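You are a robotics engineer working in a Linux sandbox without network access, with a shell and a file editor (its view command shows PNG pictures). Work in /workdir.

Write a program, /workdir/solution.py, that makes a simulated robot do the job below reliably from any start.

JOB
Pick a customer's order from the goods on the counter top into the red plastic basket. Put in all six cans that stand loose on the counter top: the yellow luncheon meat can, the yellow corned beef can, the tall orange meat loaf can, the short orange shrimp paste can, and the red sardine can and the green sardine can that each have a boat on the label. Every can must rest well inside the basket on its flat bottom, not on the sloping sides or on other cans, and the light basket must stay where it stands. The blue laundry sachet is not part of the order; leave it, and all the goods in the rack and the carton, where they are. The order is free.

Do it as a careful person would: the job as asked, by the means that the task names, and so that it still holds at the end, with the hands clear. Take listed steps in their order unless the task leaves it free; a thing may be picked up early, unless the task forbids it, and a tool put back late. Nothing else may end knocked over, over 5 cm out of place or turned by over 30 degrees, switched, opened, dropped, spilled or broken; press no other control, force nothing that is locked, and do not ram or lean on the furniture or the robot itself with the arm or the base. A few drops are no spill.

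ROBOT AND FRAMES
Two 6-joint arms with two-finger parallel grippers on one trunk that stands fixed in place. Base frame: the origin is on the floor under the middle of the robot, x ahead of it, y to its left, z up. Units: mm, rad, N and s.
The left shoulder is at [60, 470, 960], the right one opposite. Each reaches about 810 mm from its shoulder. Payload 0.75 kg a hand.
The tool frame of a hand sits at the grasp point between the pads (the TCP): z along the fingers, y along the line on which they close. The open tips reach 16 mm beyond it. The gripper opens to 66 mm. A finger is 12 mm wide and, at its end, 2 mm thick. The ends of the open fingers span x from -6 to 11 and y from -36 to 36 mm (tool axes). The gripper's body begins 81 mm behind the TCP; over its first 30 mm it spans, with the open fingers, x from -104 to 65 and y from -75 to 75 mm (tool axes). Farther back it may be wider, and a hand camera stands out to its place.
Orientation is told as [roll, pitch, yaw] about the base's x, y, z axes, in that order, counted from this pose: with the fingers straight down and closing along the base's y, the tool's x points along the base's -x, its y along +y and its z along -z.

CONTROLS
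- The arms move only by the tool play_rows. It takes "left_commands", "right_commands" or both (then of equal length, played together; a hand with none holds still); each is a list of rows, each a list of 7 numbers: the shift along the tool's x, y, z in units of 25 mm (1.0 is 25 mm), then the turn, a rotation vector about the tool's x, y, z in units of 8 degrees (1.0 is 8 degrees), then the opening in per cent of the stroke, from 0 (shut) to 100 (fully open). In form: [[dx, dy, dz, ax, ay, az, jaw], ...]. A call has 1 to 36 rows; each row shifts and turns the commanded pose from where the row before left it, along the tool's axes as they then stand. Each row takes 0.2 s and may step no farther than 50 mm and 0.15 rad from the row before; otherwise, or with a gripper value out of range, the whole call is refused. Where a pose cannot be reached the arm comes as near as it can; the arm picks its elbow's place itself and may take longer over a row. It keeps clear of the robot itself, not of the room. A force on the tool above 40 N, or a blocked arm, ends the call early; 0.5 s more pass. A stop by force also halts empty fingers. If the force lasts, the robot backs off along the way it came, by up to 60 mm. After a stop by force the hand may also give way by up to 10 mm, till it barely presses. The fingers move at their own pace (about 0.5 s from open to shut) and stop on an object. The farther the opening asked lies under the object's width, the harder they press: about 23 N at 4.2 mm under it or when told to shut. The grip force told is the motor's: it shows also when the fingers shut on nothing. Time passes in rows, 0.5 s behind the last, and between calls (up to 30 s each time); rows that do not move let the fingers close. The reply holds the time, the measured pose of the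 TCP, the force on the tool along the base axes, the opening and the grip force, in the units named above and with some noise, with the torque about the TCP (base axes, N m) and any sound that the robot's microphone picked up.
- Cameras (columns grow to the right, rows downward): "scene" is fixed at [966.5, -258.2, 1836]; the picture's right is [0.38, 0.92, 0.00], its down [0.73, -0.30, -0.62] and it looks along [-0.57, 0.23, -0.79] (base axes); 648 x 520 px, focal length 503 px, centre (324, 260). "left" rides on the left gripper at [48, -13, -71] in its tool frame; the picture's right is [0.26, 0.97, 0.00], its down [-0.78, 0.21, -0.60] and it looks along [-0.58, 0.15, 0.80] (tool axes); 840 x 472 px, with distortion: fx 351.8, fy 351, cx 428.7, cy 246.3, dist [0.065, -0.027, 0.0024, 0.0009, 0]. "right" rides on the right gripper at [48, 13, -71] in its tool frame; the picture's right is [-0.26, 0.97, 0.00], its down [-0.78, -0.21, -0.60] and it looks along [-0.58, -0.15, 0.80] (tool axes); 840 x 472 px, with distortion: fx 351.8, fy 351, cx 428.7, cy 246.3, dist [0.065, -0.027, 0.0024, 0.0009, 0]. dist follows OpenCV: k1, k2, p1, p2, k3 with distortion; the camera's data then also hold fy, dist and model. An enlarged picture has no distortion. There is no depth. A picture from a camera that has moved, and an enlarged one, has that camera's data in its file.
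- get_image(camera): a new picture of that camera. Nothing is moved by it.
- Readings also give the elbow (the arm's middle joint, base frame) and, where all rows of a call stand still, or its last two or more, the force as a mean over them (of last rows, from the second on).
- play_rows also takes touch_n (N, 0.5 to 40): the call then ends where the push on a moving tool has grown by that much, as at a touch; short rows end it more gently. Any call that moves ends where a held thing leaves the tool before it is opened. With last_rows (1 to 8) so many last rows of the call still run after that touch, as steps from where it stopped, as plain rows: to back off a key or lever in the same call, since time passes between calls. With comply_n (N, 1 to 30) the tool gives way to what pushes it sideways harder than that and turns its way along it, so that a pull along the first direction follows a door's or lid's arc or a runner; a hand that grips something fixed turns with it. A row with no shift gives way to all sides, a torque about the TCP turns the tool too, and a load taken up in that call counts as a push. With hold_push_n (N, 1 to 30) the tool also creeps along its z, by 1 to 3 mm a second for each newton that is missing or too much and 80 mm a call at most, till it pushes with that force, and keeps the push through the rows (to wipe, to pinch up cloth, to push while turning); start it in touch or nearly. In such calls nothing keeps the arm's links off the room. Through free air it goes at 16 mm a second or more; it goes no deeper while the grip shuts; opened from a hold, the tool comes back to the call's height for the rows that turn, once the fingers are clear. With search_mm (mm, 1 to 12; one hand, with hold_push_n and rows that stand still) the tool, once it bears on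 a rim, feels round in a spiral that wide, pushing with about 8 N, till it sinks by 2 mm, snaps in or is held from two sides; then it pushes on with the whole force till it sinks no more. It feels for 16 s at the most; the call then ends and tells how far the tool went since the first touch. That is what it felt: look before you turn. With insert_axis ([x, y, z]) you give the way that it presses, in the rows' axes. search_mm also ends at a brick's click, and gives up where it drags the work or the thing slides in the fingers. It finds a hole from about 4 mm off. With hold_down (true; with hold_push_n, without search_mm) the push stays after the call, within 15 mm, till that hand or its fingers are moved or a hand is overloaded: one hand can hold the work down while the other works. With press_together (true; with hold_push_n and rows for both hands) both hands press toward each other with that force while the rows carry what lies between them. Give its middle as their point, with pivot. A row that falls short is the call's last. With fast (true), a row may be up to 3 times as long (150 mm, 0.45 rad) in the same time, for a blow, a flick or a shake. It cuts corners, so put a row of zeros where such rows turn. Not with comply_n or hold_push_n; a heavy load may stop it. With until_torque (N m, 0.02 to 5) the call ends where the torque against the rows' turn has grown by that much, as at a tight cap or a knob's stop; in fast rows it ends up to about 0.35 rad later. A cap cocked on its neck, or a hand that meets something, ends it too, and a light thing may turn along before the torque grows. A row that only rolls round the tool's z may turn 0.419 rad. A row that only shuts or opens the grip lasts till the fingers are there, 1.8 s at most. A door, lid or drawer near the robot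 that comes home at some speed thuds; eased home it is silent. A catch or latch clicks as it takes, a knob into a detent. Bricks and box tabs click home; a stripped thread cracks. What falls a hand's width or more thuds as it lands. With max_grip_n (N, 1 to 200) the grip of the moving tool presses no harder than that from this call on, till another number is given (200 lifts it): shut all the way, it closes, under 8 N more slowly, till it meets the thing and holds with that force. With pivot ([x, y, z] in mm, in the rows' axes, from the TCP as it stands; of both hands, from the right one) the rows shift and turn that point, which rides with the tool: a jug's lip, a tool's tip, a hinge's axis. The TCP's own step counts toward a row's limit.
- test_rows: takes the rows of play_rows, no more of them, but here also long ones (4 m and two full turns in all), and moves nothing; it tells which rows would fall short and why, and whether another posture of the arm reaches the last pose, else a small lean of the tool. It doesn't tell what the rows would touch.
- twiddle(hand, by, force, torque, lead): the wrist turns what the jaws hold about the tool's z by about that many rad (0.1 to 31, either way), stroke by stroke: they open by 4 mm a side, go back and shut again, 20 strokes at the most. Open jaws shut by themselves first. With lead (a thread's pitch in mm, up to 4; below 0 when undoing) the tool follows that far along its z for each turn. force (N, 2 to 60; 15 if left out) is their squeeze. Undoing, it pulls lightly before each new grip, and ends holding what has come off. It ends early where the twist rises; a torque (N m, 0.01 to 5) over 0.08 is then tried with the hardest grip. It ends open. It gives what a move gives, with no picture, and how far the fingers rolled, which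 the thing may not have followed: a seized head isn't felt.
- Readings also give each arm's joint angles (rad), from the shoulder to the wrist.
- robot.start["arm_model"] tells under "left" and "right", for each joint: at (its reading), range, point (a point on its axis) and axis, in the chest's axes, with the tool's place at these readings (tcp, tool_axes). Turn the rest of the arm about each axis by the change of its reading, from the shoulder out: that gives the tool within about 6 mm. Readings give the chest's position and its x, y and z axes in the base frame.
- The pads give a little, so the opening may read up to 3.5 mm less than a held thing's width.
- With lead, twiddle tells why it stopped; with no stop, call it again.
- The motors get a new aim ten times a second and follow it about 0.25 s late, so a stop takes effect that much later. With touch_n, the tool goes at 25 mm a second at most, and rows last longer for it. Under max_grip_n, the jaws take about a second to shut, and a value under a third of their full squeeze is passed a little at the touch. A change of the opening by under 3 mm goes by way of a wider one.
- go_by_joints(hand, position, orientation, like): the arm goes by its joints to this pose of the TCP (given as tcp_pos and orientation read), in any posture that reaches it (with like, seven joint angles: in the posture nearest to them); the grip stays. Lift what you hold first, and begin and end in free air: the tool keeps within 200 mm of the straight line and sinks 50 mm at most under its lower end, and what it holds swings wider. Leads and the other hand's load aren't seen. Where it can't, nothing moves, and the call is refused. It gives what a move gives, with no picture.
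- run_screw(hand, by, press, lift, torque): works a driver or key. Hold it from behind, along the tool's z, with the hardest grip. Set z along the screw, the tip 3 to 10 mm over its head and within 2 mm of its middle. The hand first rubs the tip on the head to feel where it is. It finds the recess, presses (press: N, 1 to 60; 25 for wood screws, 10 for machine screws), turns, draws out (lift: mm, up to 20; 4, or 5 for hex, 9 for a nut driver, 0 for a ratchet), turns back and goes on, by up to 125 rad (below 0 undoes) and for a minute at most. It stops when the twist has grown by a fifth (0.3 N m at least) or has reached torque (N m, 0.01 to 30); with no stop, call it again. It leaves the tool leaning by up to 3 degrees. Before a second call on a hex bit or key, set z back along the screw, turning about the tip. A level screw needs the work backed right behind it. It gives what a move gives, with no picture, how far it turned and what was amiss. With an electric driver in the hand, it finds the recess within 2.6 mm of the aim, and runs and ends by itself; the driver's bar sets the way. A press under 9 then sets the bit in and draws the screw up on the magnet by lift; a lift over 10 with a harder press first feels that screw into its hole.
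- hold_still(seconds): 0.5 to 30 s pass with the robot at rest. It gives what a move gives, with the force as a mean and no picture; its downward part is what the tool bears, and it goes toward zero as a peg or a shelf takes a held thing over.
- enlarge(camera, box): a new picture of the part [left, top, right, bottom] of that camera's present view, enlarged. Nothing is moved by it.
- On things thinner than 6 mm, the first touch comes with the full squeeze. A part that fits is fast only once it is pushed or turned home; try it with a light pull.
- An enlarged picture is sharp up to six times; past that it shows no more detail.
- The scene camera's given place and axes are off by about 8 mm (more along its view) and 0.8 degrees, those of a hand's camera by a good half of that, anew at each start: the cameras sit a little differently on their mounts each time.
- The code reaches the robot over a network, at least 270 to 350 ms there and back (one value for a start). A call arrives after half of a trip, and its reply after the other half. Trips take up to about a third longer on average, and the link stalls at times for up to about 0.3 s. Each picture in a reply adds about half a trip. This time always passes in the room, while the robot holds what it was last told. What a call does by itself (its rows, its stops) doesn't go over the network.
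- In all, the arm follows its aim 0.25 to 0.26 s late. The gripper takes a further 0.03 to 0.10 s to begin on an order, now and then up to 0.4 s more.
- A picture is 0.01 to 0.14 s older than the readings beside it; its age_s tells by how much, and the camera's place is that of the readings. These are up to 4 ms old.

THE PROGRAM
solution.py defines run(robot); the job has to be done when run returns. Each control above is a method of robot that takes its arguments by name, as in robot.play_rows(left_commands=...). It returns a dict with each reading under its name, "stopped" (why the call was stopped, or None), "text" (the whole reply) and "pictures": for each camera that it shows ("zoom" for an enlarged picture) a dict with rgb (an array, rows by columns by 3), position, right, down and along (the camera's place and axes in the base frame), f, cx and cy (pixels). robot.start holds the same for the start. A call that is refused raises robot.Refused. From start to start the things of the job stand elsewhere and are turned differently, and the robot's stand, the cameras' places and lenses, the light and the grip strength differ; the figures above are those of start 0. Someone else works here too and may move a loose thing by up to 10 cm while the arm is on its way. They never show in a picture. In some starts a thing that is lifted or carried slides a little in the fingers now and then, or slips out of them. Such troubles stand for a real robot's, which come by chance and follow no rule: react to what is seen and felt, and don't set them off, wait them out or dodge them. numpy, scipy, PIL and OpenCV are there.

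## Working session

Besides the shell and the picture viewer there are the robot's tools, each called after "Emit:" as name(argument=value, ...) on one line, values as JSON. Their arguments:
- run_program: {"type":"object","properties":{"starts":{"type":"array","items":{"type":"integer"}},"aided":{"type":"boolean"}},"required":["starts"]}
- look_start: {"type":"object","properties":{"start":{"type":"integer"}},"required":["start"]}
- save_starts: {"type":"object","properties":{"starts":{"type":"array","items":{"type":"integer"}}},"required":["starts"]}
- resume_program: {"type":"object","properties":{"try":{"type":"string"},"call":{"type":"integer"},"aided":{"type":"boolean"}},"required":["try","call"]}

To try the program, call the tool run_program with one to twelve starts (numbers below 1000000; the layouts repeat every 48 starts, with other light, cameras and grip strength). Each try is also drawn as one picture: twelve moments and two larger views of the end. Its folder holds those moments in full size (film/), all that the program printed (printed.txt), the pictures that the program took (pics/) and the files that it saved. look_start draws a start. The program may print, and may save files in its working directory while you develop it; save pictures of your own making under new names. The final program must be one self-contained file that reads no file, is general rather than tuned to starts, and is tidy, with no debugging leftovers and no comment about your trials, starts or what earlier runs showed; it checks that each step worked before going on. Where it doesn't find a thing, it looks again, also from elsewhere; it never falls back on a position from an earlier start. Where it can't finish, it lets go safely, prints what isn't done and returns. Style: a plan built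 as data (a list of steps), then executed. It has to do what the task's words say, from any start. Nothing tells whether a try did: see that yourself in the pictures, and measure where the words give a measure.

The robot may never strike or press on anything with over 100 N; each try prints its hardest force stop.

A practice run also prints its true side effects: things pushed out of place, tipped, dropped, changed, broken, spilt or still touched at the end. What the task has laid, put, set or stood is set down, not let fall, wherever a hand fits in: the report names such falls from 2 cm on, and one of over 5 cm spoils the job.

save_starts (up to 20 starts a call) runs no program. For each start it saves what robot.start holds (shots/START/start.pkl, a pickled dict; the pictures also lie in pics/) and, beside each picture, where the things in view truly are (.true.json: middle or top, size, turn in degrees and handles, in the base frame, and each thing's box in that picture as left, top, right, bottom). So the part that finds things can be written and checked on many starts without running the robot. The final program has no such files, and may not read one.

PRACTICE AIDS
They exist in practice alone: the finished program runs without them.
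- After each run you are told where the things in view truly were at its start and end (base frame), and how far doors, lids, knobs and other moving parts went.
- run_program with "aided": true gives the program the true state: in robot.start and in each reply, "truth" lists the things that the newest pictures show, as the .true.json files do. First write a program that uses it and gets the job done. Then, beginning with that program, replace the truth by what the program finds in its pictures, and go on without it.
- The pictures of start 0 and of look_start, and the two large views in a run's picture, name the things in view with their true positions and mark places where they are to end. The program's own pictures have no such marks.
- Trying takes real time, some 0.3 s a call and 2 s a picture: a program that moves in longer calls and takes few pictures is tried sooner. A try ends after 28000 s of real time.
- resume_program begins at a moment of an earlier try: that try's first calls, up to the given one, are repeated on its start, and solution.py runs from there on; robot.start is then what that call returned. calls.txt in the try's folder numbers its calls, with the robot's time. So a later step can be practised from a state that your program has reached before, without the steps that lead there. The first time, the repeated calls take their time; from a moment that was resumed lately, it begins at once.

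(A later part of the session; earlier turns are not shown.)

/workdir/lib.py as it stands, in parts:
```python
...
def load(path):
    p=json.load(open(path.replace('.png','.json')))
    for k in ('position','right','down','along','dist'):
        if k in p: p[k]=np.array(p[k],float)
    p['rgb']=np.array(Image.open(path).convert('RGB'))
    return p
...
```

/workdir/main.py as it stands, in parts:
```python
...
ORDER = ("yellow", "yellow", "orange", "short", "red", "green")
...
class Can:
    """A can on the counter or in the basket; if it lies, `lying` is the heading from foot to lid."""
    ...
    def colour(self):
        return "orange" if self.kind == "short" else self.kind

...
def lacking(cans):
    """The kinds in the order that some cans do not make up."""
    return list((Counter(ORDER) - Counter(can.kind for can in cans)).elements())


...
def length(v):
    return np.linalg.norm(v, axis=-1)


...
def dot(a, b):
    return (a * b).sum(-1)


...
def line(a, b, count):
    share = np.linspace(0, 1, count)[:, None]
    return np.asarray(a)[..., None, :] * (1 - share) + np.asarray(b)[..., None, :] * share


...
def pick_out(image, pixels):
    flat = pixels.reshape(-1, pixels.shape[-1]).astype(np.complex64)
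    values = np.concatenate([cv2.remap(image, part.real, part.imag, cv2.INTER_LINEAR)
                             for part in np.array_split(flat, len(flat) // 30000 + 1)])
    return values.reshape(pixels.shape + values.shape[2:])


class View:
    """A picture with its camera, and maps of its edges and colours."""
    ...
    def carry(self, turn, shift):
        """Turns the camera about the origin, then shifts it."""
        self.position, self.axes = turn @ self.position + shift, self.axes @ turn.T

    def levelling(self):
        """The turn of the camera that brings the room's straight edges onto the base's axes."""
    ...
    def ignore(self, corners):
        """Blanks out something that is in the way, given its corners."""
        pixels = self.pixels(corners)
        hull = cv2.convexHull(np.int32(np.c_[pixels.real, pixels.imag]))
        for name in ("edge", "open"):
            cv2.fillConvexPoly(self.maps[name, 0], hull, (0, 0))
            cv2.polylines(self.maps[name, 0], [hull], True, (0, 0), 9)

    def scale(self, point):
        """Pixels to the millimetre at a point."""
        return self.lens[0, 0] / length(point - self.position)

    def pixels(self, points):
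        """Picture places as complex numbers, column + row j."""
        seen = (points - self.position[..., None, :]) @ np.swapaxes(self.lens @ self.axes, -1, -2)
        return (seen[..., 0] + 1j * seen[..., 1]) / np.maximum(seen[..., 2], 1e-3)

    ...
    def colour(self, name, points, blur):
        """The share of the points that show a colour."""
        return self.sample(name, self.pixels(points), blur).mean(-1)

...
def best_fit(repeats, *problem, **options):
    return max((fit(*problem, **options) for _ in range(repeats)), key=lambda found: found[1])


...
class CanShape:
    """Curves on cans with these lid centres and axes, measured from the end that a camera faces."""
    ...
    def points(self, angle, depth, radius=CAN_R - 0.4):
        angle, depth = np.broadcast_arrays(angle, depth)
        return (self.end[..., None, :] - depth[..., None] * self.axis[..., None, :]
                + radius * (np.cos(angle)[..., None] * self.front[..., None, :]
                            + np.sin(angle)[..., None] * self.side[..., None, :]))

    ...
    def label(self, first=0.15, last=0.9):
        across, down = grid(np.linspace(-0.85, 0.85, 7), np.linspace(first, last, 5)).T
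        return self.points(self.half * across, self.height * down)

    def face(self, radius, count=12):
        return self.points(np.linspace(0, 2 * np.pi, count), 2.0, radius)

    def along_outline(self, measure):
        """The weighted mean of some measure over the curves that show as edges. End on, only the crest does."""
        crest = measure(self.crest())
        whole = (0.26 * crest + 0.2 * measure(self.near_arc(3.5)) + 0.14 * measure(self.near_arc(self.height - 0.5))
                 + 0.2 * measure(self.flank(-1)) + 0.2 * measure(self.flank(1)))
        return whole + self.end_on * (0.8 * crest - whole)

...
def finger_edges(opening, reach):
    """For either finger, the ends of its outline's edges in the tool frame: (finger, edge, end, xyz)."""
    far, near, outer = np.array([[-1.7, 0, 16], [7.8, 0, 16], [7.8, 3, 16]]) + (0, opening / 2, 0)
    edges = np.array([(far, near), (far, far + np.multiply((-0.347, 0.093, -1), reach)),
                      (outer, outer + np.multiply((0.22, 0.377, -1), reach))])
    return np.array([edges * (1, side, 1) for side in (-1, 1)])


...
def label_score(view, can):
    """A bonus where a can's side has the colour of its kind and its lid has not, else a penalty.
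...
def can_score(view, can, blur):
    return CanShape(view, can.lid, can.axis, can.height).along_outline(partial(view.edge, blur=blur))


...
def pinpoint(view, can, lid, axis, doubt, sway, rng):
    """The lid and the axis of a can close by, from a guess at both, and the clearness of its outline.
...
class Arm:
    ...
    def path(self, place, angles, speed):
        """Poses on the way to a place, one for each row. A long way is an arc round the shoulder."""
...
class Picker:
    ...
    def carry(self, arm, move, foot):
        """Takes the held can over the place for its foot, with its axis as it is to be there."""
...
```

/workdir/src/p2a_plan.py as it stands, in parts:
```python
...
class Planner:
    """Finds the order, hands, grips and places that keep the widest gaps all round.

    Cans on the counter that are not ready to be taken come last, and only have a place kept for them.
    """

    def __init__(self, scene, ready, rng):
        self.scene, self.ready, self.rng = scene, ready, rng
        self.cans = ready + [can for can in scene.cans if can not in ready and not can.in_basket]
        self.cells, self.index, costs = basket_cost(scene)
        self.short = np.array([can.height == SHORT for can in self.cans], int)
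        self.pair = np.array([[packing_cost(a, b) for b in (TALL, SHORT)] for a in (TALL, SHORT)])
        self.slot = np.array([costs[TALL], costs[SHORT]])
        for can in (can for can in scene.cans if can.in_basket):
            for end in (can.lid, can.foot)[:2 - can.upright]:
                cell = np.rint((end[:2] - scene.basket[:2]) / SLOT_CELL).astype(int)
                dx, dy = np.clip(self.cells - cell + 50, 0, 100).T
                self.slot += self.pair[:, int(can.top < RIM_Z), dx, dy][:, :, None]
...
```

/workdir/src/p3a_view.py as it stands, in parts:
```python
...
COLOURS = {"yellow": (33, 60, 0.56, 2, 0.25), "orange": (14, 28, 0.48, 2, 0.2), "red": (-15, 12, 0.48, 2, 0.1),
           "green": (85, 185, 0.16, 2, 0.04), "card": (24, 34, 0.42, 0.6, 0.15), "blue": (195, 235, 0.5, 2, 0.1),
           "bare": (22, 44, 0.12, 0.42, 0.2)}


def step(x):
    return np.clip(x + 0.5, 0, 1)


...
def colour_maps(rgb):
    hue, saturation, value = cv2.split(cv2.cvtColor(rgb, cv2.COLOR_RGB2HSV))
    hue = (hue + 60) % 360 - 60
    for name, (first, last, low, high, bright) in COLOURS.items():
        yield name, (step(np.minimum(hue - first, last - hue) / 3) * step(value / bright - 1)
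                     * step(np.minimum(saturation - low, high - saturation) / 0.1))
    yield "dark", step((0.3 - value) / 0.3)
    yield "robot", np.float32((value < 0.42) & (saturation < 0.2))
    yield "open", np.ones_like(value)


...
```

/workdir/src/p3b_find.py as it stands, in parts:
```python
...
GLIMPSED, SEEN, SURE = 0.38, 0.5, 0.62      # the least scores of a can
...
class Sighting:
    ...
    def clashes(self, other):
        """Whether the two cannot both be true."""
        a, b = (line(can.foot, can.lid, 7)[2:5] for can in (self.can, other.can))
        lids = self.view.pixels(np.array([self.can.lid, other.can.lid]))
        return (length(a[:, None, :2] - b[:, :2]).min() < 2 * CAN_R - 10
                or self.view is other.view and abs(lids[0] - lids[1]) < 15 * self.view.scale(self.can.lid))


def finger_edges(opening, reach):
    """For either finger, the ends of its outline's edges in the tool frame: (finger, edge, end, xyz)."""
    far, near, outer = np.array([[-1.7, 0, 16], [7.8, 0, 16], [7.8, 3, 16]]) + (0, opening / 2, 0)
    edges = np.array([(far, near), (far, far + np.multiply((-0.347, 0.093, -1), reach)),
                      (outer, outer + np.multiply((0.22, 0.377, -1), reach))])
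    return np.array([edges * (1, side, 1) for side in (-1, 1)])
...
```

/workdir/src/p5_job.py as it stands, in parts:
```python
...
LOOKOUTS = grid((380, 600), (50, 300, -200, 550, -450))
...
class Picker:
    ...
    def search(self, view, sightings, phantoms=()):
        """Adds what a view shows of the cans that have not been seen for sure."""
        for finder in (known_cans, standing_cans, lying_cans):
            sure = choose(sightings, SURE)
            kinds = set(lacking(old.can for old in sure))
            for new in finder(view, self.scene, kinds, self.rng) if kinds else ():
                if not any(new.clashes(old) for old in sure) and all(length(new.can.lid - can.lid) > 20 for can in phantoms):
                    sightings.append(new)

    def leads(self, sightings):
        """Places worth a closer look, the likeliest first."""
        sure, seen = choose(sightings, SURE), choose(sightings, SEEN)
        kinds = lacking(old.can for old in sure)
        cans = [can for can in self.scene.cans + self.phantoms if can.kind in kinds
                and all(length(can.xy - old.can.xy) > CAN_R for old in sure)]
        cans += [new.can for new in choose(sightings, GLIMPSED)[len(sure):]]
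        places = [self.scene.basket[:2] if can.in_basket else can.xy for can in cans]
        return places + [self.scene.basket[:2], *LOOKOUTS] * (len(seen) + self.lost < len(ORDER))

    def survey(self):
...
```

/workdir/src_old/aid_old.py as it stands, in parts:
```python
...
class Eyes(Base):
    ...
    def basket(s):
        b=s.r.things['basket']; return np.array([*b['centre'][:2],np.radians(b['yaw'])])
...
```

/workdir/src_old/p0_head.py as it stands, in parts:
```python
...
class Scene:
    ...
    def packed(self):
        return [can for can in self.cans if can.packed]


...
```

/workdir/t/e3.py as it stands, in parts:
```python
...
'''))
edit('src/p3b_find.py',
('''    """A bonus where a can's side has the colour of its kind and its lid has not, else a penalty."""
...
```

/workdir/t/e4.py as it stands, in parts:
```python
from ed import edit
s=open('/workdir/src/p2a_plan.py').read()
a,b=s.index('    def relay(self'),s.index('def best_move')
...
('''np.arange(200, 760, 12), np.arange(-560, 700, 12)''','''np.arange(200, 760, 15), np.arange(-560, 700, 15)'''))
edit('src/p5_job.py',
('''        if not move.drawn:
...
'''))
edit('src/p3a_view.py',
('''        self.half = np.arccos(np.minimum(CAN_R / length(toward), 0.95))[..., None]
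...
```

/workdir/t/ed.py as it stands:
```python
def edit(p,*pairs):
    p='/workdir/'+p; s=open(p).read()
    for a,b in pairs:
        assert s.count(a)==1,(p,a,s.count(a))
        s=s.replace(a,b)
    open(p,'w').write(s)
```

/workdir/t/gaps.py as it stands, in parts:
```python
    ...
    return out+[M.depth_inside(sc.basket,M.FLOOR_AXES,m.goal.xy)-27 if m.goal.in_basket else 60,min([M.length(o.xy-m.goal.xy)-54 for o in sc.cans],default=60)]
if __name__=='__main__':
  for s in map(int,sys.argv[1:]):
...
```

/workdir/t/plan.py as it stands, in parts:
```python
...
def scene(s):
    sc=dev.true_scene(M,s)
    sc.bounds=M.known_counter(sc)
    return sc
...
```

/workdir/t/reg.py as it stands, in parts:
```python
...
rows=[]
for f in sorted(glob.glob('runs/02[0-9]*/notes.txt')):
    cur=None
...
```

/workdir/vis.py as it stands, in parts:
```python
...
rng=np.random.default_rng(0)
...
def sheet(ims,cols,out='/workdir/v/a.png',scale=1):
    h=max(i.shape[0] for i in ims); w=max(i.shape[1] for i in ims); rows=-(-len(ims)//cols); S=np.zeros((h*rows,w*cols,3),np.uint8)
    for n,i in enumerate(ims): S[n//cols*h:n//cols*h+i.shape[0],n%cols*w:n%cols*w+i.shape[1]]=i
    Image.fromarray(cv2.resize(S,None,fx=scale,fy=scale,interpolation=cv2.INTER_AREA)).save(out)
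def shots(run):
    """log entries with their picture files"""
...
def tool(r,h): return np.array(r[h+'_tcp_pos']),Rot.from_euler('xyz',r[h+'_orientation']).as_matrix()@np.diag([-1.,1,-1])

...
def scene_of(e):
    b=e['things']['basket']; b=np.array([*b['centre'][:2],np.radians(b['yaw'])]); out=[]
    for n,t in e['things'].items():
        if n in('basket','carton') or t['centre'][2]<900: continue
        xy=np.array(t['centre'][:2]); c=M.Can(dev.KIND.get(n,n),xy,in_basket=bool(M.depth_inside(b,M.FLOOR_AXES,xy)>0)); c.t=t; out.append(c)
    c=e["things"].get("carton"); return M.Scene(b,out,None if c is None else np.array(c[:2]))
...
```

View /workdir/v/a.png

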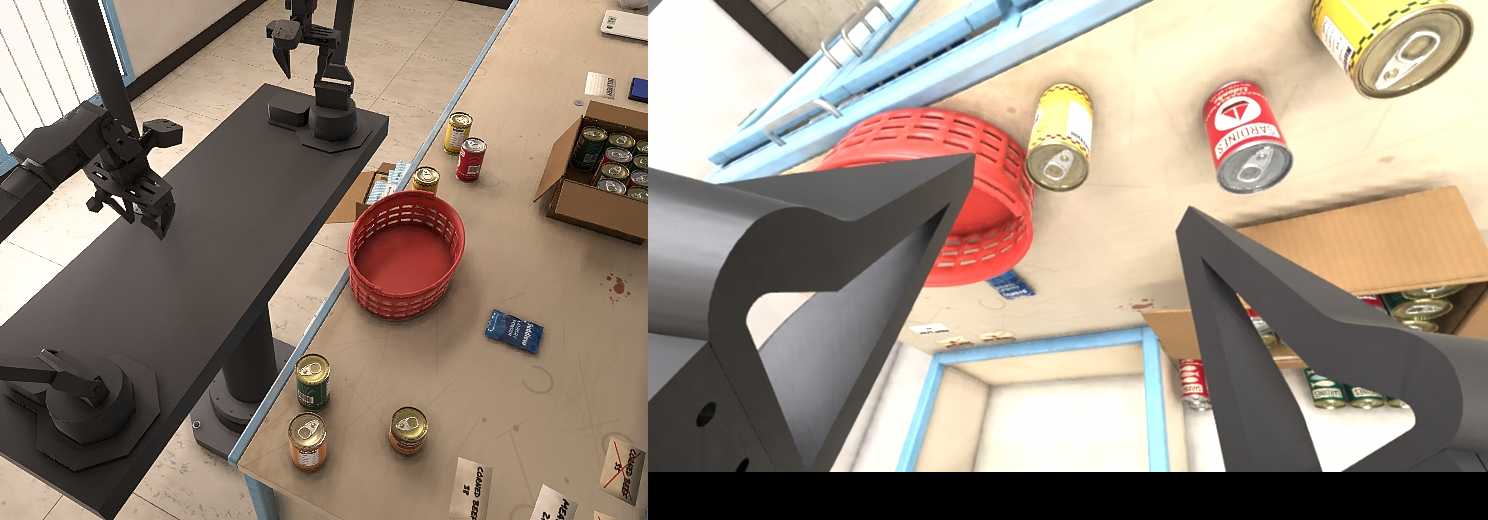

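```bash
cd /workdir && cat vis.py; cat lib.py | head -30; cat t/col.py | head -40; du -sh runs; df -h /workdir | tail -1
```

```text
import sys,glob,pickle,json,numpy as np,cv2
sys.path.insert(0,'/workdir')
import main as M, lib, dev
from PIL import Image
from scipy.spatial.transform import Rotation as Rot
np.set_printoptions(suppress=True,precision=1,linewidth=200)
rng=np.random.default_rng(0)
_bal=M.View.balance
def _keep(s,rgb):
    g=_bal(s,rgb); s.rgb=np.float32(rgb*g); return g
M.View.balance=_keep
def canvas(v,k=1): return cv2.resize((255*np.clip(v.rgb,0,1)**0.75).astype(np.uint8),None,fx=k,fy=k,interpolation=cv2.INTER_CUBIC)
def draw(im,v,pts,col,k=1):
    p=v.pixels(np.asarray(pts,float)).ravel(); uv=np.clip(np.c_[p.real,p.imag],-5000,5000); lib.draw(im,uv,col,k,False)
def drawcan(im,v,lid,axis,h,col,k=1):
    s=M.CanShape(v,np.array(lid,float),np.array(axis,float),h)
    s.along_outline(lambda c:draw(im,v,c,col,k) or 0)
def sheet(ims,cols,out='/workdir/v/a.png',scale=1):
    h=max(i.shape[0] for i in ims); w=max(i.shape[1] for i in ims); rows=-(-len(ims)//cols); S=np.zeros((h*rows,w*cols,3),np.uint8)
    for n,i in enumerate(ims): S[n//cols*h:n//cols*h+i.shape[0],n%cols*w:n%cols*w+i.shape[1]]=i
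    Image.fromarray(cv2.resize(S,None,fx=scale,fy=scale,interpolation=cv2.INTER_AREA)).save(out)
def shots(run):
    """log entries with their picture files"""
    L=pickle.load(open(f'/workdir/{run}/log.pkl','rb')); F=[f for f in sorted(glob.glob(f'/workdir/{run}/pics/*.png'),key=lambda f:int(f.split('/')[-1].split('_')[0])) if '/000_' not in f]
    last={}
    for e in L:
        last={**last,**e['reply']}; e['reply']=last
    E=[e for e in L if e['pics']]
    assert len(E)==len(F),(len(E),len(F))
    for e,f in zip(E,F): e['file']=f
    return E
def tool(r,h): return np.array(r[h+'_tcp_pos']),Rot.from_euler('xyz',r[h+'_orientation']).as_matrix()@np.diag([-1.,1,-1])

def stitched(E4):
    P=[lib.load(e['file']) for e in E4]
    return {**P[0],'rgb':np.vstack([np.hstack([p['rgb'] for p in P[:2]]),np.hstack([p['rgb'] for p in P[2:]])])}
def surveys(run):
    E=[e for e in shots(run) if e['tag']=='survey']
    return [E[i:i+4] for i in range(0,len(E),4)]
def scene_of(e):
    b=e['things']['basket']; b=np.array([*b['centre'][:2],np.radians(b['yaw'])]); out=[]
    for n,t in e['things'].items():
        if n in('basket','carton') or t['centre'][2]<900: continue
        xy=np.array(t['centre'][:2]); c=M.Can(dev.KIND.get(n,n),xy,in_basket=bool(M.depth_inside(b,M.FLOOR_AXES,xy)>0)); c.t=t; out.append(c)
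    c=e["things"].get("carton"); return M.Scene(b,out,None if c is None else np.array(c[:2]))
RUNS=[f'runs/015_start{s}' for s in (0,1,4,5,6,8,11,12,13,16,17,19)]
def stitched(E4):
    import os
    P=[lib.load(e['file']) for e in E4]; whole=lib.load(os.path.dirname(E4[0]['file'])+'/000_scene.png')['rgb']; T=[]
    for p,e in zip(P,E4):
        l,t,r,b=e['args']['box']; T.append(p['rgb']*np.median((whole[t:b,l:r]+1.)/(p['rgb'][::2,::2]+1.)))
    return {**P[0],'rgb':np.vstack([np.hstack(T[:2]),np.hstack(T[2:])])}
import os
def mounts(run):
    f=f'/workdir/{run}/mounts.pkl'
    if not os.path.exists(f):
        s=int(run.split('start')[1]); S=pickle.load(open(f'/workdir/shots/{s%48}/start.pkl','rb')); out={}
        for h in M.HANDS:
            v=M.View(S['pictures'][h]); p,T=tool(S,h); v.position=(v.position-p)@T; v.axes=v.axes@T
            sh,sc=M.best_fit(3,lambda t,b:M.finger_score(v,t,b),np.zeros(3),[6,6,6],3.5,rng); out[h]=(v.position+sh,v.axes,sh,sc)
        pickle.dump(out,open(f,'wb'))
    return pickle.load(open(f,'rb'))
def handview(run,e,twist=np.eye(3),**k):
    h=list(e['pics'])[0]; v=M.View(lib.load(e['file']),**k); p,T=tool(e['reply'],h); T=T@twist; m=mounts(run)[h]
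    v.position,v.axes=p+T@m[0],m[1]@T.T
    for f in M.finger_edges(e['reply'][h+'_grip_width'],62): v.ignore(p+f.reshape(-1,3)@T.T)
    return h,v,p,T
def twists(run):
    f=f'/workdir/{run}/twists.pkl'
    if not os.path.exists(f):
        sys.path.insert(0,'/workdir/t'); import reg; out={}
        for e in shots(run):
            if e['tag']=='calibrate':
                h,v,p,T=handview(run,e); w,_,_=reg.manhattan(v); out[h]=M.rotation(np.radians(w)@T)
        pickle.dump(out,open(f,'wb'))
    return pickle.load(open(f,'rb'))
def truecan(e):
    n=e['tag'].split(' ',1)[1]; t=e['things'][n]; c=M.Can(dev.KIND.get(n,n),np.array(t['centre'][:2])); return c,np.array(t['centre'])+M.UP*c.height/2,t
import numpy as np, json, cv2, pickle, glob
from PIL import Image
from scipy.spatial.transform import Rotation as Rot
R0=np.diag([-1.,1,-1])
def load(path):
    p=json.load(open(path.replace('.png','.json')))
    for k in ('position','right','down','along','dist'):
        if k in p: p[k]=np.array(p[k],float)
    p['rgb']=np.array(Image.open(path).convert('RGB'))
    return p
def camR(p):
    M=np.array([p['right'],p['down'],p['along']]); u,s,v=np.linalg.svd(M); return u@v
def project(p,X,R=None,t=None):
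    R=camR(p) if R is None else R; t=p['position'] if t is None else t
    c=(np.asarray(X,float)-t)@R.T
    x=c[...,0]/c[...,2]; y=c[...,1]/c[...,2]
    if 'dist' in p:
        k1,k2,p1,p2,k3=p['dist']; r2=x*x+y*y; g=1+k1*r2+k2*r2*r2+k3*r2**3
        x,y=x*g+2*p1*x*y+p2*(r2+2*x*x), y*g+p1*(r2+2*y*y)+2*p2*x*y
    return np.stack([p['f']*x+p['cx'],p.get('fy',p['f'])*y+p['cy']],-1)
def ell(c,a,b,yaw,z,n=90):
    t=np.linspace(0,2*np.pi,n,endpoint=False); x=a*np.cos(t); y=b*np.sin(t)
    return np.stack([c[0]+x*np.cos(yaw)-y*np.sin(yaw),c[1]+x*np.sin(yaw)+y*np.cos(yaw),np.full(n,z)],-1)
def draw(img,uv,col,s=1,closed=True):
    cv2.polylines(img,[np.round(((uv+0.5)*s-0.5)*16).astype(np.int32)],closed,col,1,cv2.LINE_AA,4)
def truth(s,cam='scene'): return json.load(open(f'/workdir/shots/{s}/pics/000_{cam}.true.json'))['things']
import sys; sys.path.insert(0,'/workdir')
from vis import *
import t2
H={}
for run in RUNS:
    s=int(run.split('start')[1]); S=surveys(run)[0]
    v=M.View(stitched(S)); R,t,_,_=t2.truecam(s); v.axes,v.position=R,t
    u=v.pixels(M.at_height(np.mgrid[400:700:20,-450:500:20].reshape(2,-1).T,920)); u=u[(u.real>0)&(u.real<1295)&(u.imag>0)&(u.imag<1039)]
    c=v.rgb[u.imag.astype(int),u.real.astype(int)]; k=(c.min(1)>0.55*c.max(1))&(c.max(1)>0.35)&(c[:,0]>c[:,2]); w=np.median(c[k],0); print(s,k.mean().round(2),(w*100).round(),(w/w[1]*100).round())
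    rgb=v.rgb*np.float32([.62,.55,.46]/w)
    sc=scene_of(S[-1]); hsv=cv2.cvtColor(rgb,cv2.COLOR_RGB2HSV)
    def get(k,p):
        u=v.pixels(p).ravel(); u=u[(u.real>0)&(u.real<1294)&(u.imag>0)&(u.imag<1038)]
        H.setdefault(k,[]).append(hsv[np.rint(u.imag).astype(int),np.rint(u.real).astype(int)])
    for c in sc.cans:
        sh=M.CanShape(v,np.r_[c.xy,c.top],M.UP); a,d=np.mgrid[-.85:.85:15j,.1:.9:12j].reshape(2,-1); get(c.kind,sh.points(sh.half*a,c.height*d))
    get('basket',M.at_height(M.oval(sc.basket,M.RIM_AXES,60),1004))
    get('counter',M.at_height(np.mgrid[400:700:20,-450:500:20].reshape(2,-1).T,920))
    if sc.carton is not None: get('card',M.at_height(sc.carton[:2]+np.mgrid[-80:80:8j,-205:-140:5j].reshape(2,-1).T,1015))
    get('lid',np.vstack([M.at_height(M.oval(np.r_[c.xy,0],r,12),c.top) for c in sc.cans for r in (10,20)]))
W=360;ims=[]
for k,L in H.items():
    a=np.vstack(L); h=(a[:,0]+60)%360-60
    im=np.full((300,W*2,3),255,np.uint8)
    for x in range(-30,220,30): cv2.line(im,(int((x+60)*2.6),0),(int((x+60)*2.6),300),(200,200,200)); cv2.putText(im,str(x),(int((x+60)*2.6),12),0,.4,(0,0,0))
    for y in range(0,300,30): cv2.line(im,(0,y),(720,y),(220,220,220))
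    for (hh,ss,vv),x in zip(a,h):
        col=cv2.cvtColor(np.float32([[[hh,ss,vv]]]),cv2.COLOR_HSV2RGB)[0,0]*255
        cv2.circle(im,(int((x+60)*2.6),int(299-ss*299)),1,col.tolist(),-1)
    cv2.putText(im,k,(500,40),0,1,(0,0,0)); cv2.rectangle(im,(0,0),(719,299),(0,0,0)); ims.append(im)
sheet(ims,3,scale=.85)
3.5G	runs
/dev/vda        252G  5.1G   77G   7% /
```

```bash
cd /workdir && cat > t/hv.py <<'E'
import sys; sys.path.insert(0,'/workdir')
from vis import *
def mount(run):
    f=f'/workdir/{run}/mounts2.pkl'
    if not os.path.exists(f):
        E=shots(run); out={}
        L=pickle.load(open(f'/workdir/{run}/locs.pkl','rb')) if os.path.exists(f'/workdir/{run}/locs.pkl') else []
        for l in L: out[l['hand']]=l['mount']
        pickle.dump(out,open(f,'wb'))
    return pickle.load(open(f,'rb'))
def views(run,tags=('look',)):
    m=mount(run)
    for e in shots(run):
        h=list(e['pics'])[0]
        if e['tag'] in tags and h in m:
            v=M.View(lib.load(e['file'])); p,T=tool(e['reply'],h)
            v.position,v.axes=m[h]
            for f in M.finger_edges(e['reply'][h+'_grip_width'],62): v.ignore(f.reshape(-1,3))
            v.carry(T,p); turn=v.levelling(); v.carry(turn,p-turn@p)
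            yield e,h,v
if __name__=='__main__':
    out=[]
    for run in sorted(glob.glob('runs/02[2-9]*'))[int(sys.argv[1])::2]:
        if not os.path.exists(run+'/locs.pkl'): continue
        for e,h,v in views(run):
            sc=scene_of(e)
            for c in sc.cans:
                if c.t['tilt']>5 or c.in_basket or M.length(c.xy-v.position[:2])>330: continue
                sh=M.CanShape(v,c.lid,c.axis,c.height)
                if sh.along_outline(lambda k:v.colour('open',k,0))<0.9: continue
                xy,val=M.best_fit(2,lambda xy,b:M.can_score(v,M.replace(c,xy=xy),b),c.xy,(5,5),v.scale(c.lid),rng,rounds=9,count=150)
                d=M.replace(c,xy=xy); sh=M.CanShape(v,d.lid,d.axis,d.height)
                a,dd=np.mgrid[-.85:.85:15j,.15:.9:12j].reshape(2,-1)
                px=M.pick_out(v.rgb,v.pixels(sh.points(sh.half*a,c.height*dd))[None])[0]
                lid=M.pick_out(v.rgb,v.pixels(np.vstack([sh.face(17),sh.face(10)]))[None])[0]
                raw=lib.load(e['file'])['rgb']; cnt=M.pick_out(np.float32(raw),v.pixels(M.COUNTER_SAMPLES)); cnt=cnt[(cnt.min(1)>.55*cnt.max(1))&(cnt.max(1)>90)&(cnt[:,0]>cnt[:,2])]
                out.append(dict(run=run,n=e['n'],file=e['file'],kind=c.kind,val=val,label=float(M.label_score(v,d)),px=px,lid=lid,dist=M.length(c.xy-v.position[:2]),bright=np.median(cnt,0) if len(cnt) else np.zeros(3),
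                  side=float(v.colour(c.colour,sh.label(),.6)),lidc=float(v.colour(c.colour,sh.face(17),.6)),off=M.length(xy-c.xy)))
    pickle.dump(out,open(f'v/hv{sys.argv[1]}.pkl','wb'))
E
(python t/hv.py 0 & python t/hv.py 1; wait) 2>&1 | tail; python - <<'E'
import pickle,numpy as np
np.set_printoptions(suppress=True,precision=2,linewidth=200)
D=pickle.load(open('/workdir/v/hv0.pkl','rb'))+pickle.load(open('/workdir/v/hv1.pkl','rb'))
print(len(D))
for k in('yellow','orange','short','red','green'):
    S=[d for d in D if d['kind']==k]
    q=lambda n:np.percentile([d[n] for d in S],[5,25,50,75])
    print(k,len(S),'val',q('val'),'label',q('label'),'side',q('side'),'lid',np.percentile([d['lidc'] for d in S],[50,75,95]))
for d in D:
    if 'start32' in d['run'] and d['kind']=='yellow': print(d['n'],'%.2f %.2f side %.2f lid %.2f dist %.0f off %.0f'%(d['val'],d['label'],d['side'],d['lidc'],d['dist'],d['off']),d['bright'])
print(np.percentile([d['bright'][0] for d in D],[5,25,50,75,95]))
E
```

```text
29
yellow 6 val [0.55 0.56 0.58 0.62] label [-0.08 -0.05  0.03  0.08] side [0.02 0.06 0.16 0.26] lid [0. 0. 0.]
orange 4 val [0.62 0.62 0.62 0.65] label [0.15 0.15 0.15 0.15] side [0.47 0.48 0.48 0.51] lid [0. 0. 0.]
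short 7 val [0.56 0.61 0.65 0.68] label [0.08 0.09 0.12 0.14] side [0.27 0.28 0.36 0.44] lid [0. 0. 0.]
red 8 val [0.43 0.55 0.63 0.68] label [0.15 0.15 0.15 0.15] side [0.44 0.46 0.49 0.56] lid [0. 0. 0.]
green 4 val [0.63 0.67 0.68 0.68] label [0.12 0.12 0.14 0.15] side [0.35 0.36 0.41 0.49] lid [0. 0. 0.]
31 0.55 -0.09 side 0.01 lid 0.00 dist 164 off 4 [253.67 230.97 196.31]
35 0.56 -0.06 side 0.04 lid 0.00 dist 199 off 3 [246.   220.61 188.  ]
39 0.57 0.06 side 0.21 lid 0.00 dist 217 off 4 [253.19 228.79 195.19]
47 0.63 0.09 side 0.28 lid 0.00 dist 224 off 4 [250.64 226.75 192.51]
[158.23 162.42 177.56 185.83 253.19]
```

```bash
cd /workdir && cat > t/hv2.py <<'E'
import sys; sys.path.insert(0,'/workdir'); sys.path.insert(0,'/workdir/t')
from vis import *
out=[]
for run in sorted(glob.glob('runs/02[0-9]*'))[int(sys.argv[1])::2]:
    if not os.path.exists(run+'/locs.pkl'): continue
    L={l['n']:l for l in pickle.load(open(run+'/locs.pkl','rb')) if l['doubt']==11 and l['can'].upright}
    for e in shots(run):
        if e['n'] in L:
            l=L[e['n']]; pic=lib.load(e['file']); v=M.View(pic); v.position,v.axes=l['mount']
            for f in M.finger_edges(l['w'],62): v.ignore(f.reshape(-1,3))
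            v.carry(l['axes'],l['tcp']); c=l['can']
            lid,ax,cl=M.pinpoint(v,c,l['lid'],l['axis'],(11,11,4),(.03,.03,.001),rng)
            d=M.replace(c,xy=lid[:2]); v.position[2]+=d.lid[2]-lid[2]
            sh=M.CanShape(v,d.lid,d.axis,d.height); a,dd=np.mgrid[-.85:.85:15j,.15:.9:12j].reshape(2,-1)
            px=M.pick_out(v.rgb,v.pixels(sh.points(sh.half*a,c.height*dd))[None])[0]
            lidp=M.pick_out(v.rgb,v.pixels(np.vstack([sh.face(17),sh.face(10)]))[None])[0]
            v0=M.View(pic); cnt=M.pick_out(np.float32(pic['rgb']),v0.pixels(M.COUNTER_SAMPLES)); cb=M.pick_out(v.rgb,v0.pixels(M.COUNTER_SAMPLES))
            k=(cnt.min(1)>.55*cnt.max(1))&(cnt.max(1)>90)&(cnt[:,0]>cnt[:,2])
            out.append(dict(run=run,n=e['n'],file=e['file'],kind=c.kind,val=float(M.can_score(v,d,.6)),label=float(M.label_score(v,d)),px=px,lid=lidp,counter=cb[k][::8],bright=np.median(cnt[k],0) if k.sum()>40 else np.zeros(3),
               side=float(v.colour(c.colour,sh.label(),.6)),lidc=float(v.colour(c.colour,sh.face(17),.6)),cl=cl))
pickle.dump(out,open(f'v/hw{sys.argv[1]}.pkl','wb'))
E
(python t/hv2.py 0 & python t/hv2.py 1; wait) 2>&1 | tail; cat > t/hv3.py <<'E'
import sys; sys.path.insert(0,'/workdir')
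from vis import *
np.set_printoptions(precision=2)
D=pickle.load(open('/workdir/v/hw0.pkl','rb'))+pickle.load(open('/workdir/v/hw1.pkl','rb'))
print(len(D),np.percentile([d['bright'][0] for d in D],[5,25,50,75,90,95,99]))
for k in('yellow','orange','short','red','green'):
    S=[d for d in D if d['kind']==k]
    q=lambda n:np.percentile([d[n] for d in S],[0,5,25,50,75])
    print(k,len(S),'val',q('val'),'label',q('label'),'side',q('side'),'lid',np.percentile([d['lidc'] for d in S],[50,75,95]))
ims=[]
for key,kinds in(('px',['yellow']),('px',['orange','short']),('lid',['yellow','orange','short','green']),('counter',['yellow','red'])):
  for lo,hi in((1,205),(205,256)):
    a=cv2.cvtColor(np.float32(np.vstack([d[key] for d in D if d['kind'] in kinds and lo<=d['bright'][0]<hi]))[None],cv2.COLOR_RGB2HSV)[0]; a=a[rng.permutation(len(a))[:3000]]; h=(a[:,0]+60)%360-60
    im=np.full((250,700,3),255,np.uint8)
    for x in range(-20,90,10): cv2.line(im,(int((x+25)*6),0),(int((x+25)*6),300),(200,200,200)); cv2.putText(im,str(x),(int((x+25)*6),12),0,.4,(0,0,0))
    for y in range(0,250,25): cv2.line(im,(0,y),(720,y),(220,220,220))
    for (hh,ss,vv),x in zip(a,h):
        col=cv2.cvtColor(np.float32([[[hh,ss,min(vv,1)]]]),cv2.COLOR_HSV2RGB)[0,0]*255
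        cv2.circle(im,(int((x+25)*6),int(249-ss*249)),1,col.tolist(),-1)
    cv2.putText(im,'%s %s %d'%(key,kinds[0],lo),(5,40),0,.6,(0,0,0)); cv2.rectangle(im,(0,0),(699,249),(0,0,0)); ims.append(im)
sheet(ims,2)
E
python t/hv3.py
```

```text
105 [151.01 163.53 175.05 184.49 191.41 214.84 240.46]
yellow 29 val [0.54 0.58 0.62 0.68 0.7 ] label [0.04 0.04 0.11 0.14 0.15] side [0.15 0.17 0.33 0.41 0.45] lid [0. 0. 0.]
orange 20 val [0.65 0.65 0.68 0.69 0.72] label [0.13 0.14 0.15 0.15 0.15] side [0.39 0.42 0.46 0.5  0.62] lid [0. 0. 0.]
short 21 val [0.58 0.6  0.64 0.66 0.72] label [0.08 0.09 0.09 0.13 0.15] side [0.25 0.28 0.3  0.4  0.44] lid [0. 0. 0.]
red 19 val [0.43 0.46 0.49 0.67 0.7 ] label [0.15 0.15 0.15 0.15 0.15] side [0.43 0.43 0.46 0.49 0.53] lid [0. 0. 0.]
green 16 val [0.62 0.63 0.67 0.69 0.7 ] label [0.1  0.11 0.13 0.15 0.15] side [0.32 0.35 0.4  0.45 0.49] lid [0. 0. 0.]Traceback (most recent call last):
  File "/workdir/t/hv3.py", line 13, in <module>
    a=cv2.cvtColor(np.float32(np.vstack([d[key] for d in D if d['kind'] in kinds and lo<=d['bright'][0]<hi]))[None],cv2.COLOR_RGB2HSV)[0]; a=a[rng.permutation(len(a))[:3000]]; h=(a[:,0]+60)%360-60
                              ~~~~~~~~~^^^^^^^^^^^^^^^^^^^^^^^^^^^^^^^^^^^^^^^^^^^^^^^^^^^^^^^^^^^^^^^^^^^^^
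    return _nx.concatenate(arrs, 0, dtype=dtype, casting=casting)
           ~~~~~~~~~~~~~~~^^^^^^^^^^^^^^^^^^^^^^^^^^^^^^^^^^^^^^^
ValueError: need at least one array to concatenate
```

View /workdir/v/a.png

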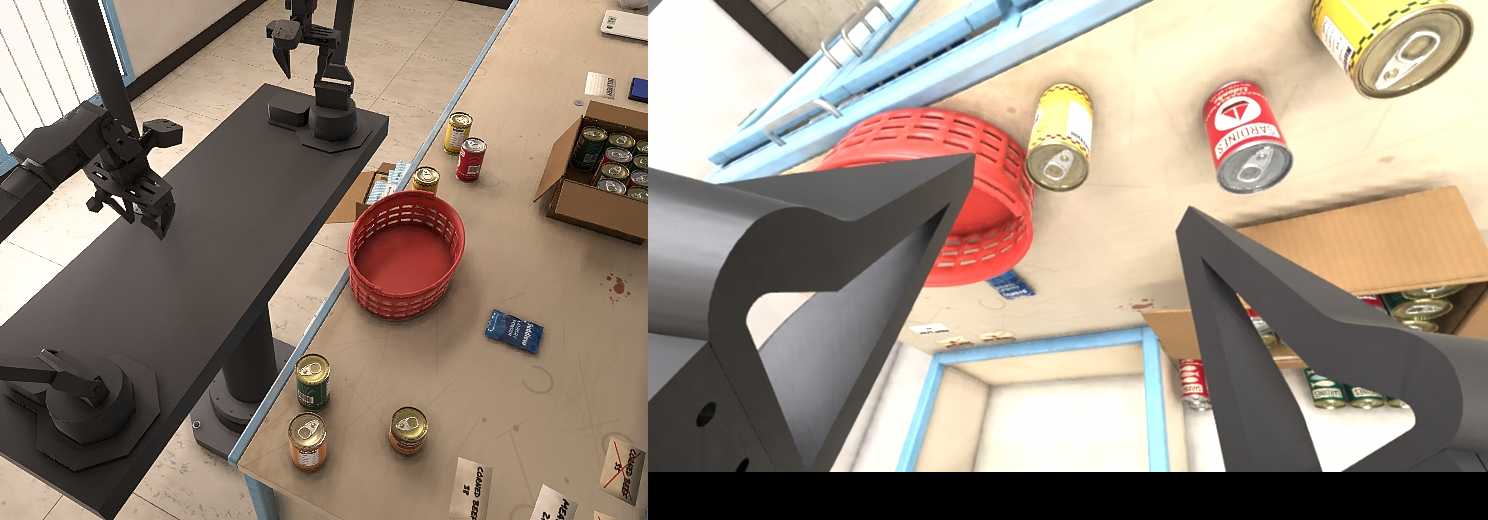

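```bash
cd /workdir && sed -i "s#^print(len(D),np#D+=[dict(d,counter=d['lid']) for d in pickle.load(open('/workdir/v/hv0.pkl','rb'))+pickle.load(open('/workdir/v/hv1.pkl','rb'))]\nprint(len(D),np#; s#np.vstack(\[d\[key\] for d in D if d\['kind'\] in kinds and lo<=d\['bright'\]\[0\]<hi\])#np.vstack([np.zeros((1,3))]+[d[key] for d in D if d['kind'] in kinds and lo<=d['bright'][0]<hi])#" t/hv3.py && python t/hv3.py >/dev/null
```

```text
(no output)
```

View /workdir/v/a.png

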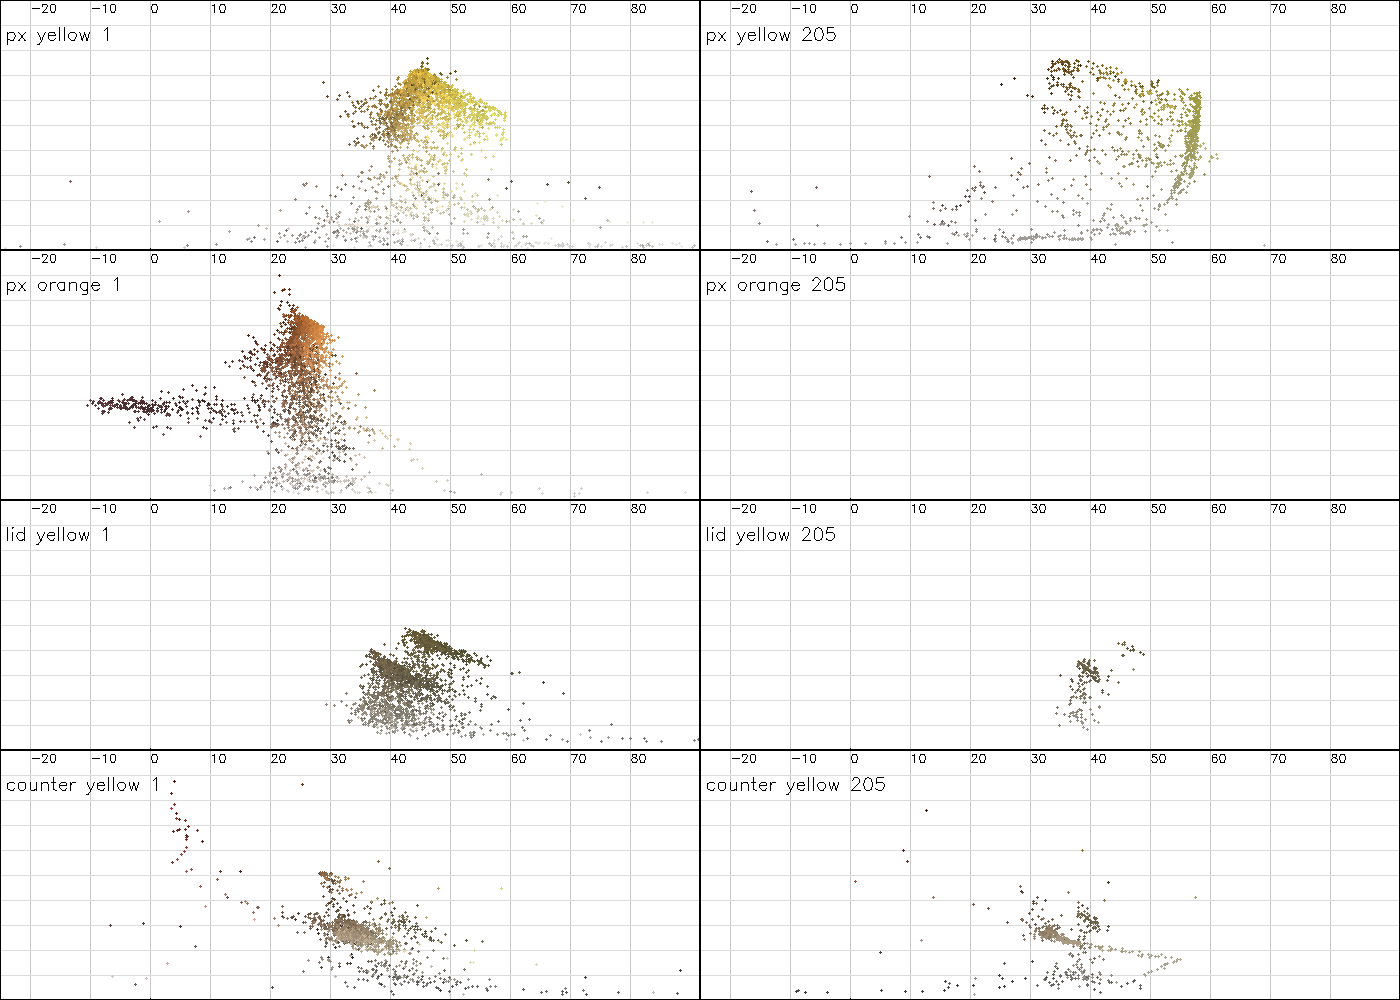

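```bash
cd /workdir/t && cat > e1.py <<'E'
from ed import edit
edit('src/p3a_view.py',
('''           "bare": (22, 44, 0.12, 0.42, 0.2)}
''','''           "bare": (22, 44, 0.12, 0.42, 0.2)}
GLARING_YELLOW = (50, 66, 0.3, 2, 0.45)     # where the picture is overexposed
'''),
('''    for name, (first, last, low, high, bright) in COLOURS.items():
        yield name, (step(np.minimum(hue - first, last - hue) / 3) * step(value / bright - 1)
                     * step(np.minimum(saturation - low, high - saturation) / 0.1))
''','''
    def within(first, last, low, high, bright):
        return (step(np.minimum(hue - first, last - hue) / 3) * step(value / bright - 1)
                * step(np.minimum(saturation - low, high - saturation) / 0.1))

    for name, limits in COLOURS.items():
        yield name, np.maximum(within(*limits), within(*GLARING_YELLOW) if name == "yellow" else 0)
'''))
edit('src/p3b_find.py',
('''                or self.view is other.view and abs(lids[0] - lids[1]) < 15 * self.view.scale(self.can.lid))
''','''                or self.view is other.view and abs(lids[0] - lids[1]) < 15 * self.view.scale(self.can.lid))

    def bears_out(self, other):
        """Whether this one shows the same can from elsewhere."""
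        return (min(self.score, other.score) > GLIMPSED and self.can.kind == other.can.kind
                and length(self.view.position - other.view.position) > 50
                and length(self.can.middle - other.can.middle) < 12 and abs(dot(self.can.axis, other.can.axis)) > 0.95)
'''))
edit('src/p5_job.py',
('''                    sightings.append(new)
''','''                    new.score += 0.08 * len({id(old.view) for old in sightings if old.bears_out(new)})
                    sightings.append(new)
'''),
('''        """Places worth a closer look, the likeliest first."""
''','''        """Places worth a closer look, the likeliest first.

        The whole counter is looked over when a can goes missing, and again when all others are packed.
        """
'''),
('''        return places + [self.scene.basket[:2], *LOOKOUTS] * (len(seen) + self.lost < len(ORDER))
''','''        given_up = 0 if all(old.can.packed for old in seen) else self.lost
        return places + [self.scene.basket[:2], *LOOKOUTS] * (len(seen) + given_up < len(ORDER))
'''))
edit('src/p2a_plan.py',
('''    Cans on the counter that are not ready to be taken come last, and only have a place kept for them.
''','''    Cans that are not ready to be taken, or not found yet, come last and only have a place kept for them.
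'''),
('''        self.cans = ready + [can for can in scene.cans if can not in ready and not can.in_basket]
''','''        self.cans = (ready + [can for can in scene.cans if can not in ready and not can.in_basket]
                     + [Can(kind, np.zeros(2)) for kind in lacking(scene.cans)])
'''))
E
python e1.py && cd .. && sh build.sh && grep -v '^   loc' runs/024_start29/notes.txt | cut -c1-200 | sed -n 4,22p;  grep -v '^   lo' runs/024_start33/notes.txt | cut -c1-130 | grep -B2 STOP | head -30
```

```text
SURVEY 25 t37 cpu19 red[517, 248] e5; yellow[378, 282] e5; green[380, -225] e3; orange[426, -327] e5; yellow[277, 310] e5; short[336, -325] e4 | scores [0.89, 0.87, 0.8, 0.75, 0.75, 0.66]
PLAN 25 cpu41 [('r', 'short', 'short[320, 79]P'), ('r', 'green', 'green[380, 100]P'), ('l', 'yellow', 'yellow[305, -47]P'), ('r', 'orange', 'orange[368, -29]P'), ('l', 'red', 'red[299, 19]P'), ('l', '
MOVE 25 t37 right short[336, -325] [30. 41.  0.] -> short[320, 79]P [110.  41.   0.] depth 14.0 0.0  
   shut 37 w 52.7 F [ 3.4 -0.6  8. ]
   load 39 clear 0.76 foot moved [ 0.5  0.2 -0. ] axis [-0.2  0.2 -0. ]  err [-0.9 -0.2  3. ] w 52.7 ('true-read', array([ 0.2,  0.7, -2.5]), 'tilt', 1)
   load 41 clear 0.73 foot moved [-0.1  0.5 -0. ] axis [-0.2 -0.1 -0. ]  err [ 3.5 -1.6  0.4] w 52.7 ('true-read', array([ -2.2,   6.1, -11.6]), 'tilt', 3)
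   load 46 clear 0.76 foot moved [-0.4  0.9 -0.2] axis [ 0.7 -1.3 -0. ]  err [1.6 0.4 1.9] w 52.7 ('true-read', array([ -3.4,   2.7, -12.8]), 'tilt', 4)
!! 48 Trouble: the short can did not come down.
   load 52 clear 0.79 foot moved [1.  0.6 0.2] axis [-1.2 -0.9 -0. ]  err [0.1 0.2 3.4] w 52.8 ('true-read', array([ 0.2,  1.2, -2.4]), 'tilt', 2)
   load 54 clear 0.73 foot moved [0.9 0.6 0.2] axis [-1.2 -0.9 -0. ]  err [ 1.  -0.2  2.4] w 52.8 ('true-read', array([-1.6,  2.8, -2.7]), 'tilt', 1)
   open 55 place [ 345.6 -326.8  922.5] err [3.9 0.4 8.1] F [-3.1 -3.3 14.1]
SURVEY 65 t144 cpu58 red[517, 248] e5; yellow[378, 283] e5; green[380, -226] e3; yellow[277, 310] e5; orange[426, -327] e5; short[339, -324] e4 | scores [0.99, 0.97, 0.9, 0.85, 0.85, 0.68]
PLAN 65 cpu70 [('r', 'green', 'green[368, 106]P'), ('r', 'short', 'short[377, -17]P'), ('l', 'yellow', 'yellow[323, -56]P'), ('l', 'yellow', 'yellow[392, 46]P'), ('l', 'red', 'red[317, 67]P'), ('r', '
MOVE 65 t144 right green[380, -226] [30. 41.  0.] -> green[368, 106]P [70. 41.  0.] depth 14.0 0.0  
   shut 77 w 52.5 F [ 0.3 -1.5  8.5]
   load 79 clear 0.78 foot moved [ 1.6  0.1 -0.3] axis [-0.3  0.3 -0. ]  err [ 0.1 -1.2  2. ] w 52.5 ('true-read', array([-0.,  4., -1.]), 'tilt', 1)
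   load 81 clear 0.74 foot moved [ 0.2  0.6 -0.4] axis [0.1 0.1 0. ]  err [ 0.2 -3.5 -2.2] w 52.5 ('true-read', array([-2.2,  6.1, -6.7]), 'tilt', 0)
   load 86 clear 0.70 foot moved [ 0.1  0.6 -0.3] axis [ 0.1 -0.1  0. ]  err [-0.7 -1.  -1.7] w 52.5 ('true-read', array([-4. ,  4.8, -7.6]), 'tilt', 2)
   open 87 place [373.5 101.9 930.5] err [ 0.8  3.4 11.9] F [ 8.5 11.5 14.8]
MOVE 25 t38 right short[417, -274] [30. 41.  0.] -> short[512, 38]P [50. 41.  0.] depth 14.0 0.0  
   shut 37 w 52.6 F [-3.1 -0.2  5.7]
   STOP 45 stopped in row 6 (right hand): the force on the tool passed its limit at 40 N (the readings are from after the stop); t
   STOP 47 stopped in row 2 (right hand): the force on the tool passed its limit at 40 N (the readings are from after the stop); t
   open 51 place [519.4  35.8 924.7] err [ 1.  -0.9  2.7] F [5.9 5.3 5.9]
   STOP 54 stopped in row 1 (right hand): the force on the tool passed its limit at 40 N (the readings are from after the stop); t
--
MOVE 98 t198 right green[498, -228] [40. 53.  0.] -> green[473, 92]P [70. 53.  0.] depth 14.0 0.0  
   shut 108 w 52.6 F [-2.7 -0.3  3.4]
   STOP 116 stopped in row 6 (right hand): the force on the tool passed its limit at 40 N (the readings are from after the stop); 
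--
MOVE 132 t257 right orange[580, -315] [20. 20.  0.] -> orange[473, -37]P [60. 20.  0.] depth 14.0 0.0  
   shut 142 w 52.9 F [ 9.3  2.7 11.6]
   STOP 152 stopped in row 5 (right hand): the force on the tool passed its limit at 40 N (the readings are from after the stop); 
--
MOVE 192 t364 left yellow[449, 501] [ 0. 28.  0.] -> yellow[428, 11]P [-80.  28.   0.] depth 14.0 0.0  
   shut 204 w 52.6 F [-5.6  0.1  0.7]
   STOP 210 stopped in row 3 (left hand): the force on the tool passed its limit at 40 N (the readings are from after the stop); t
```

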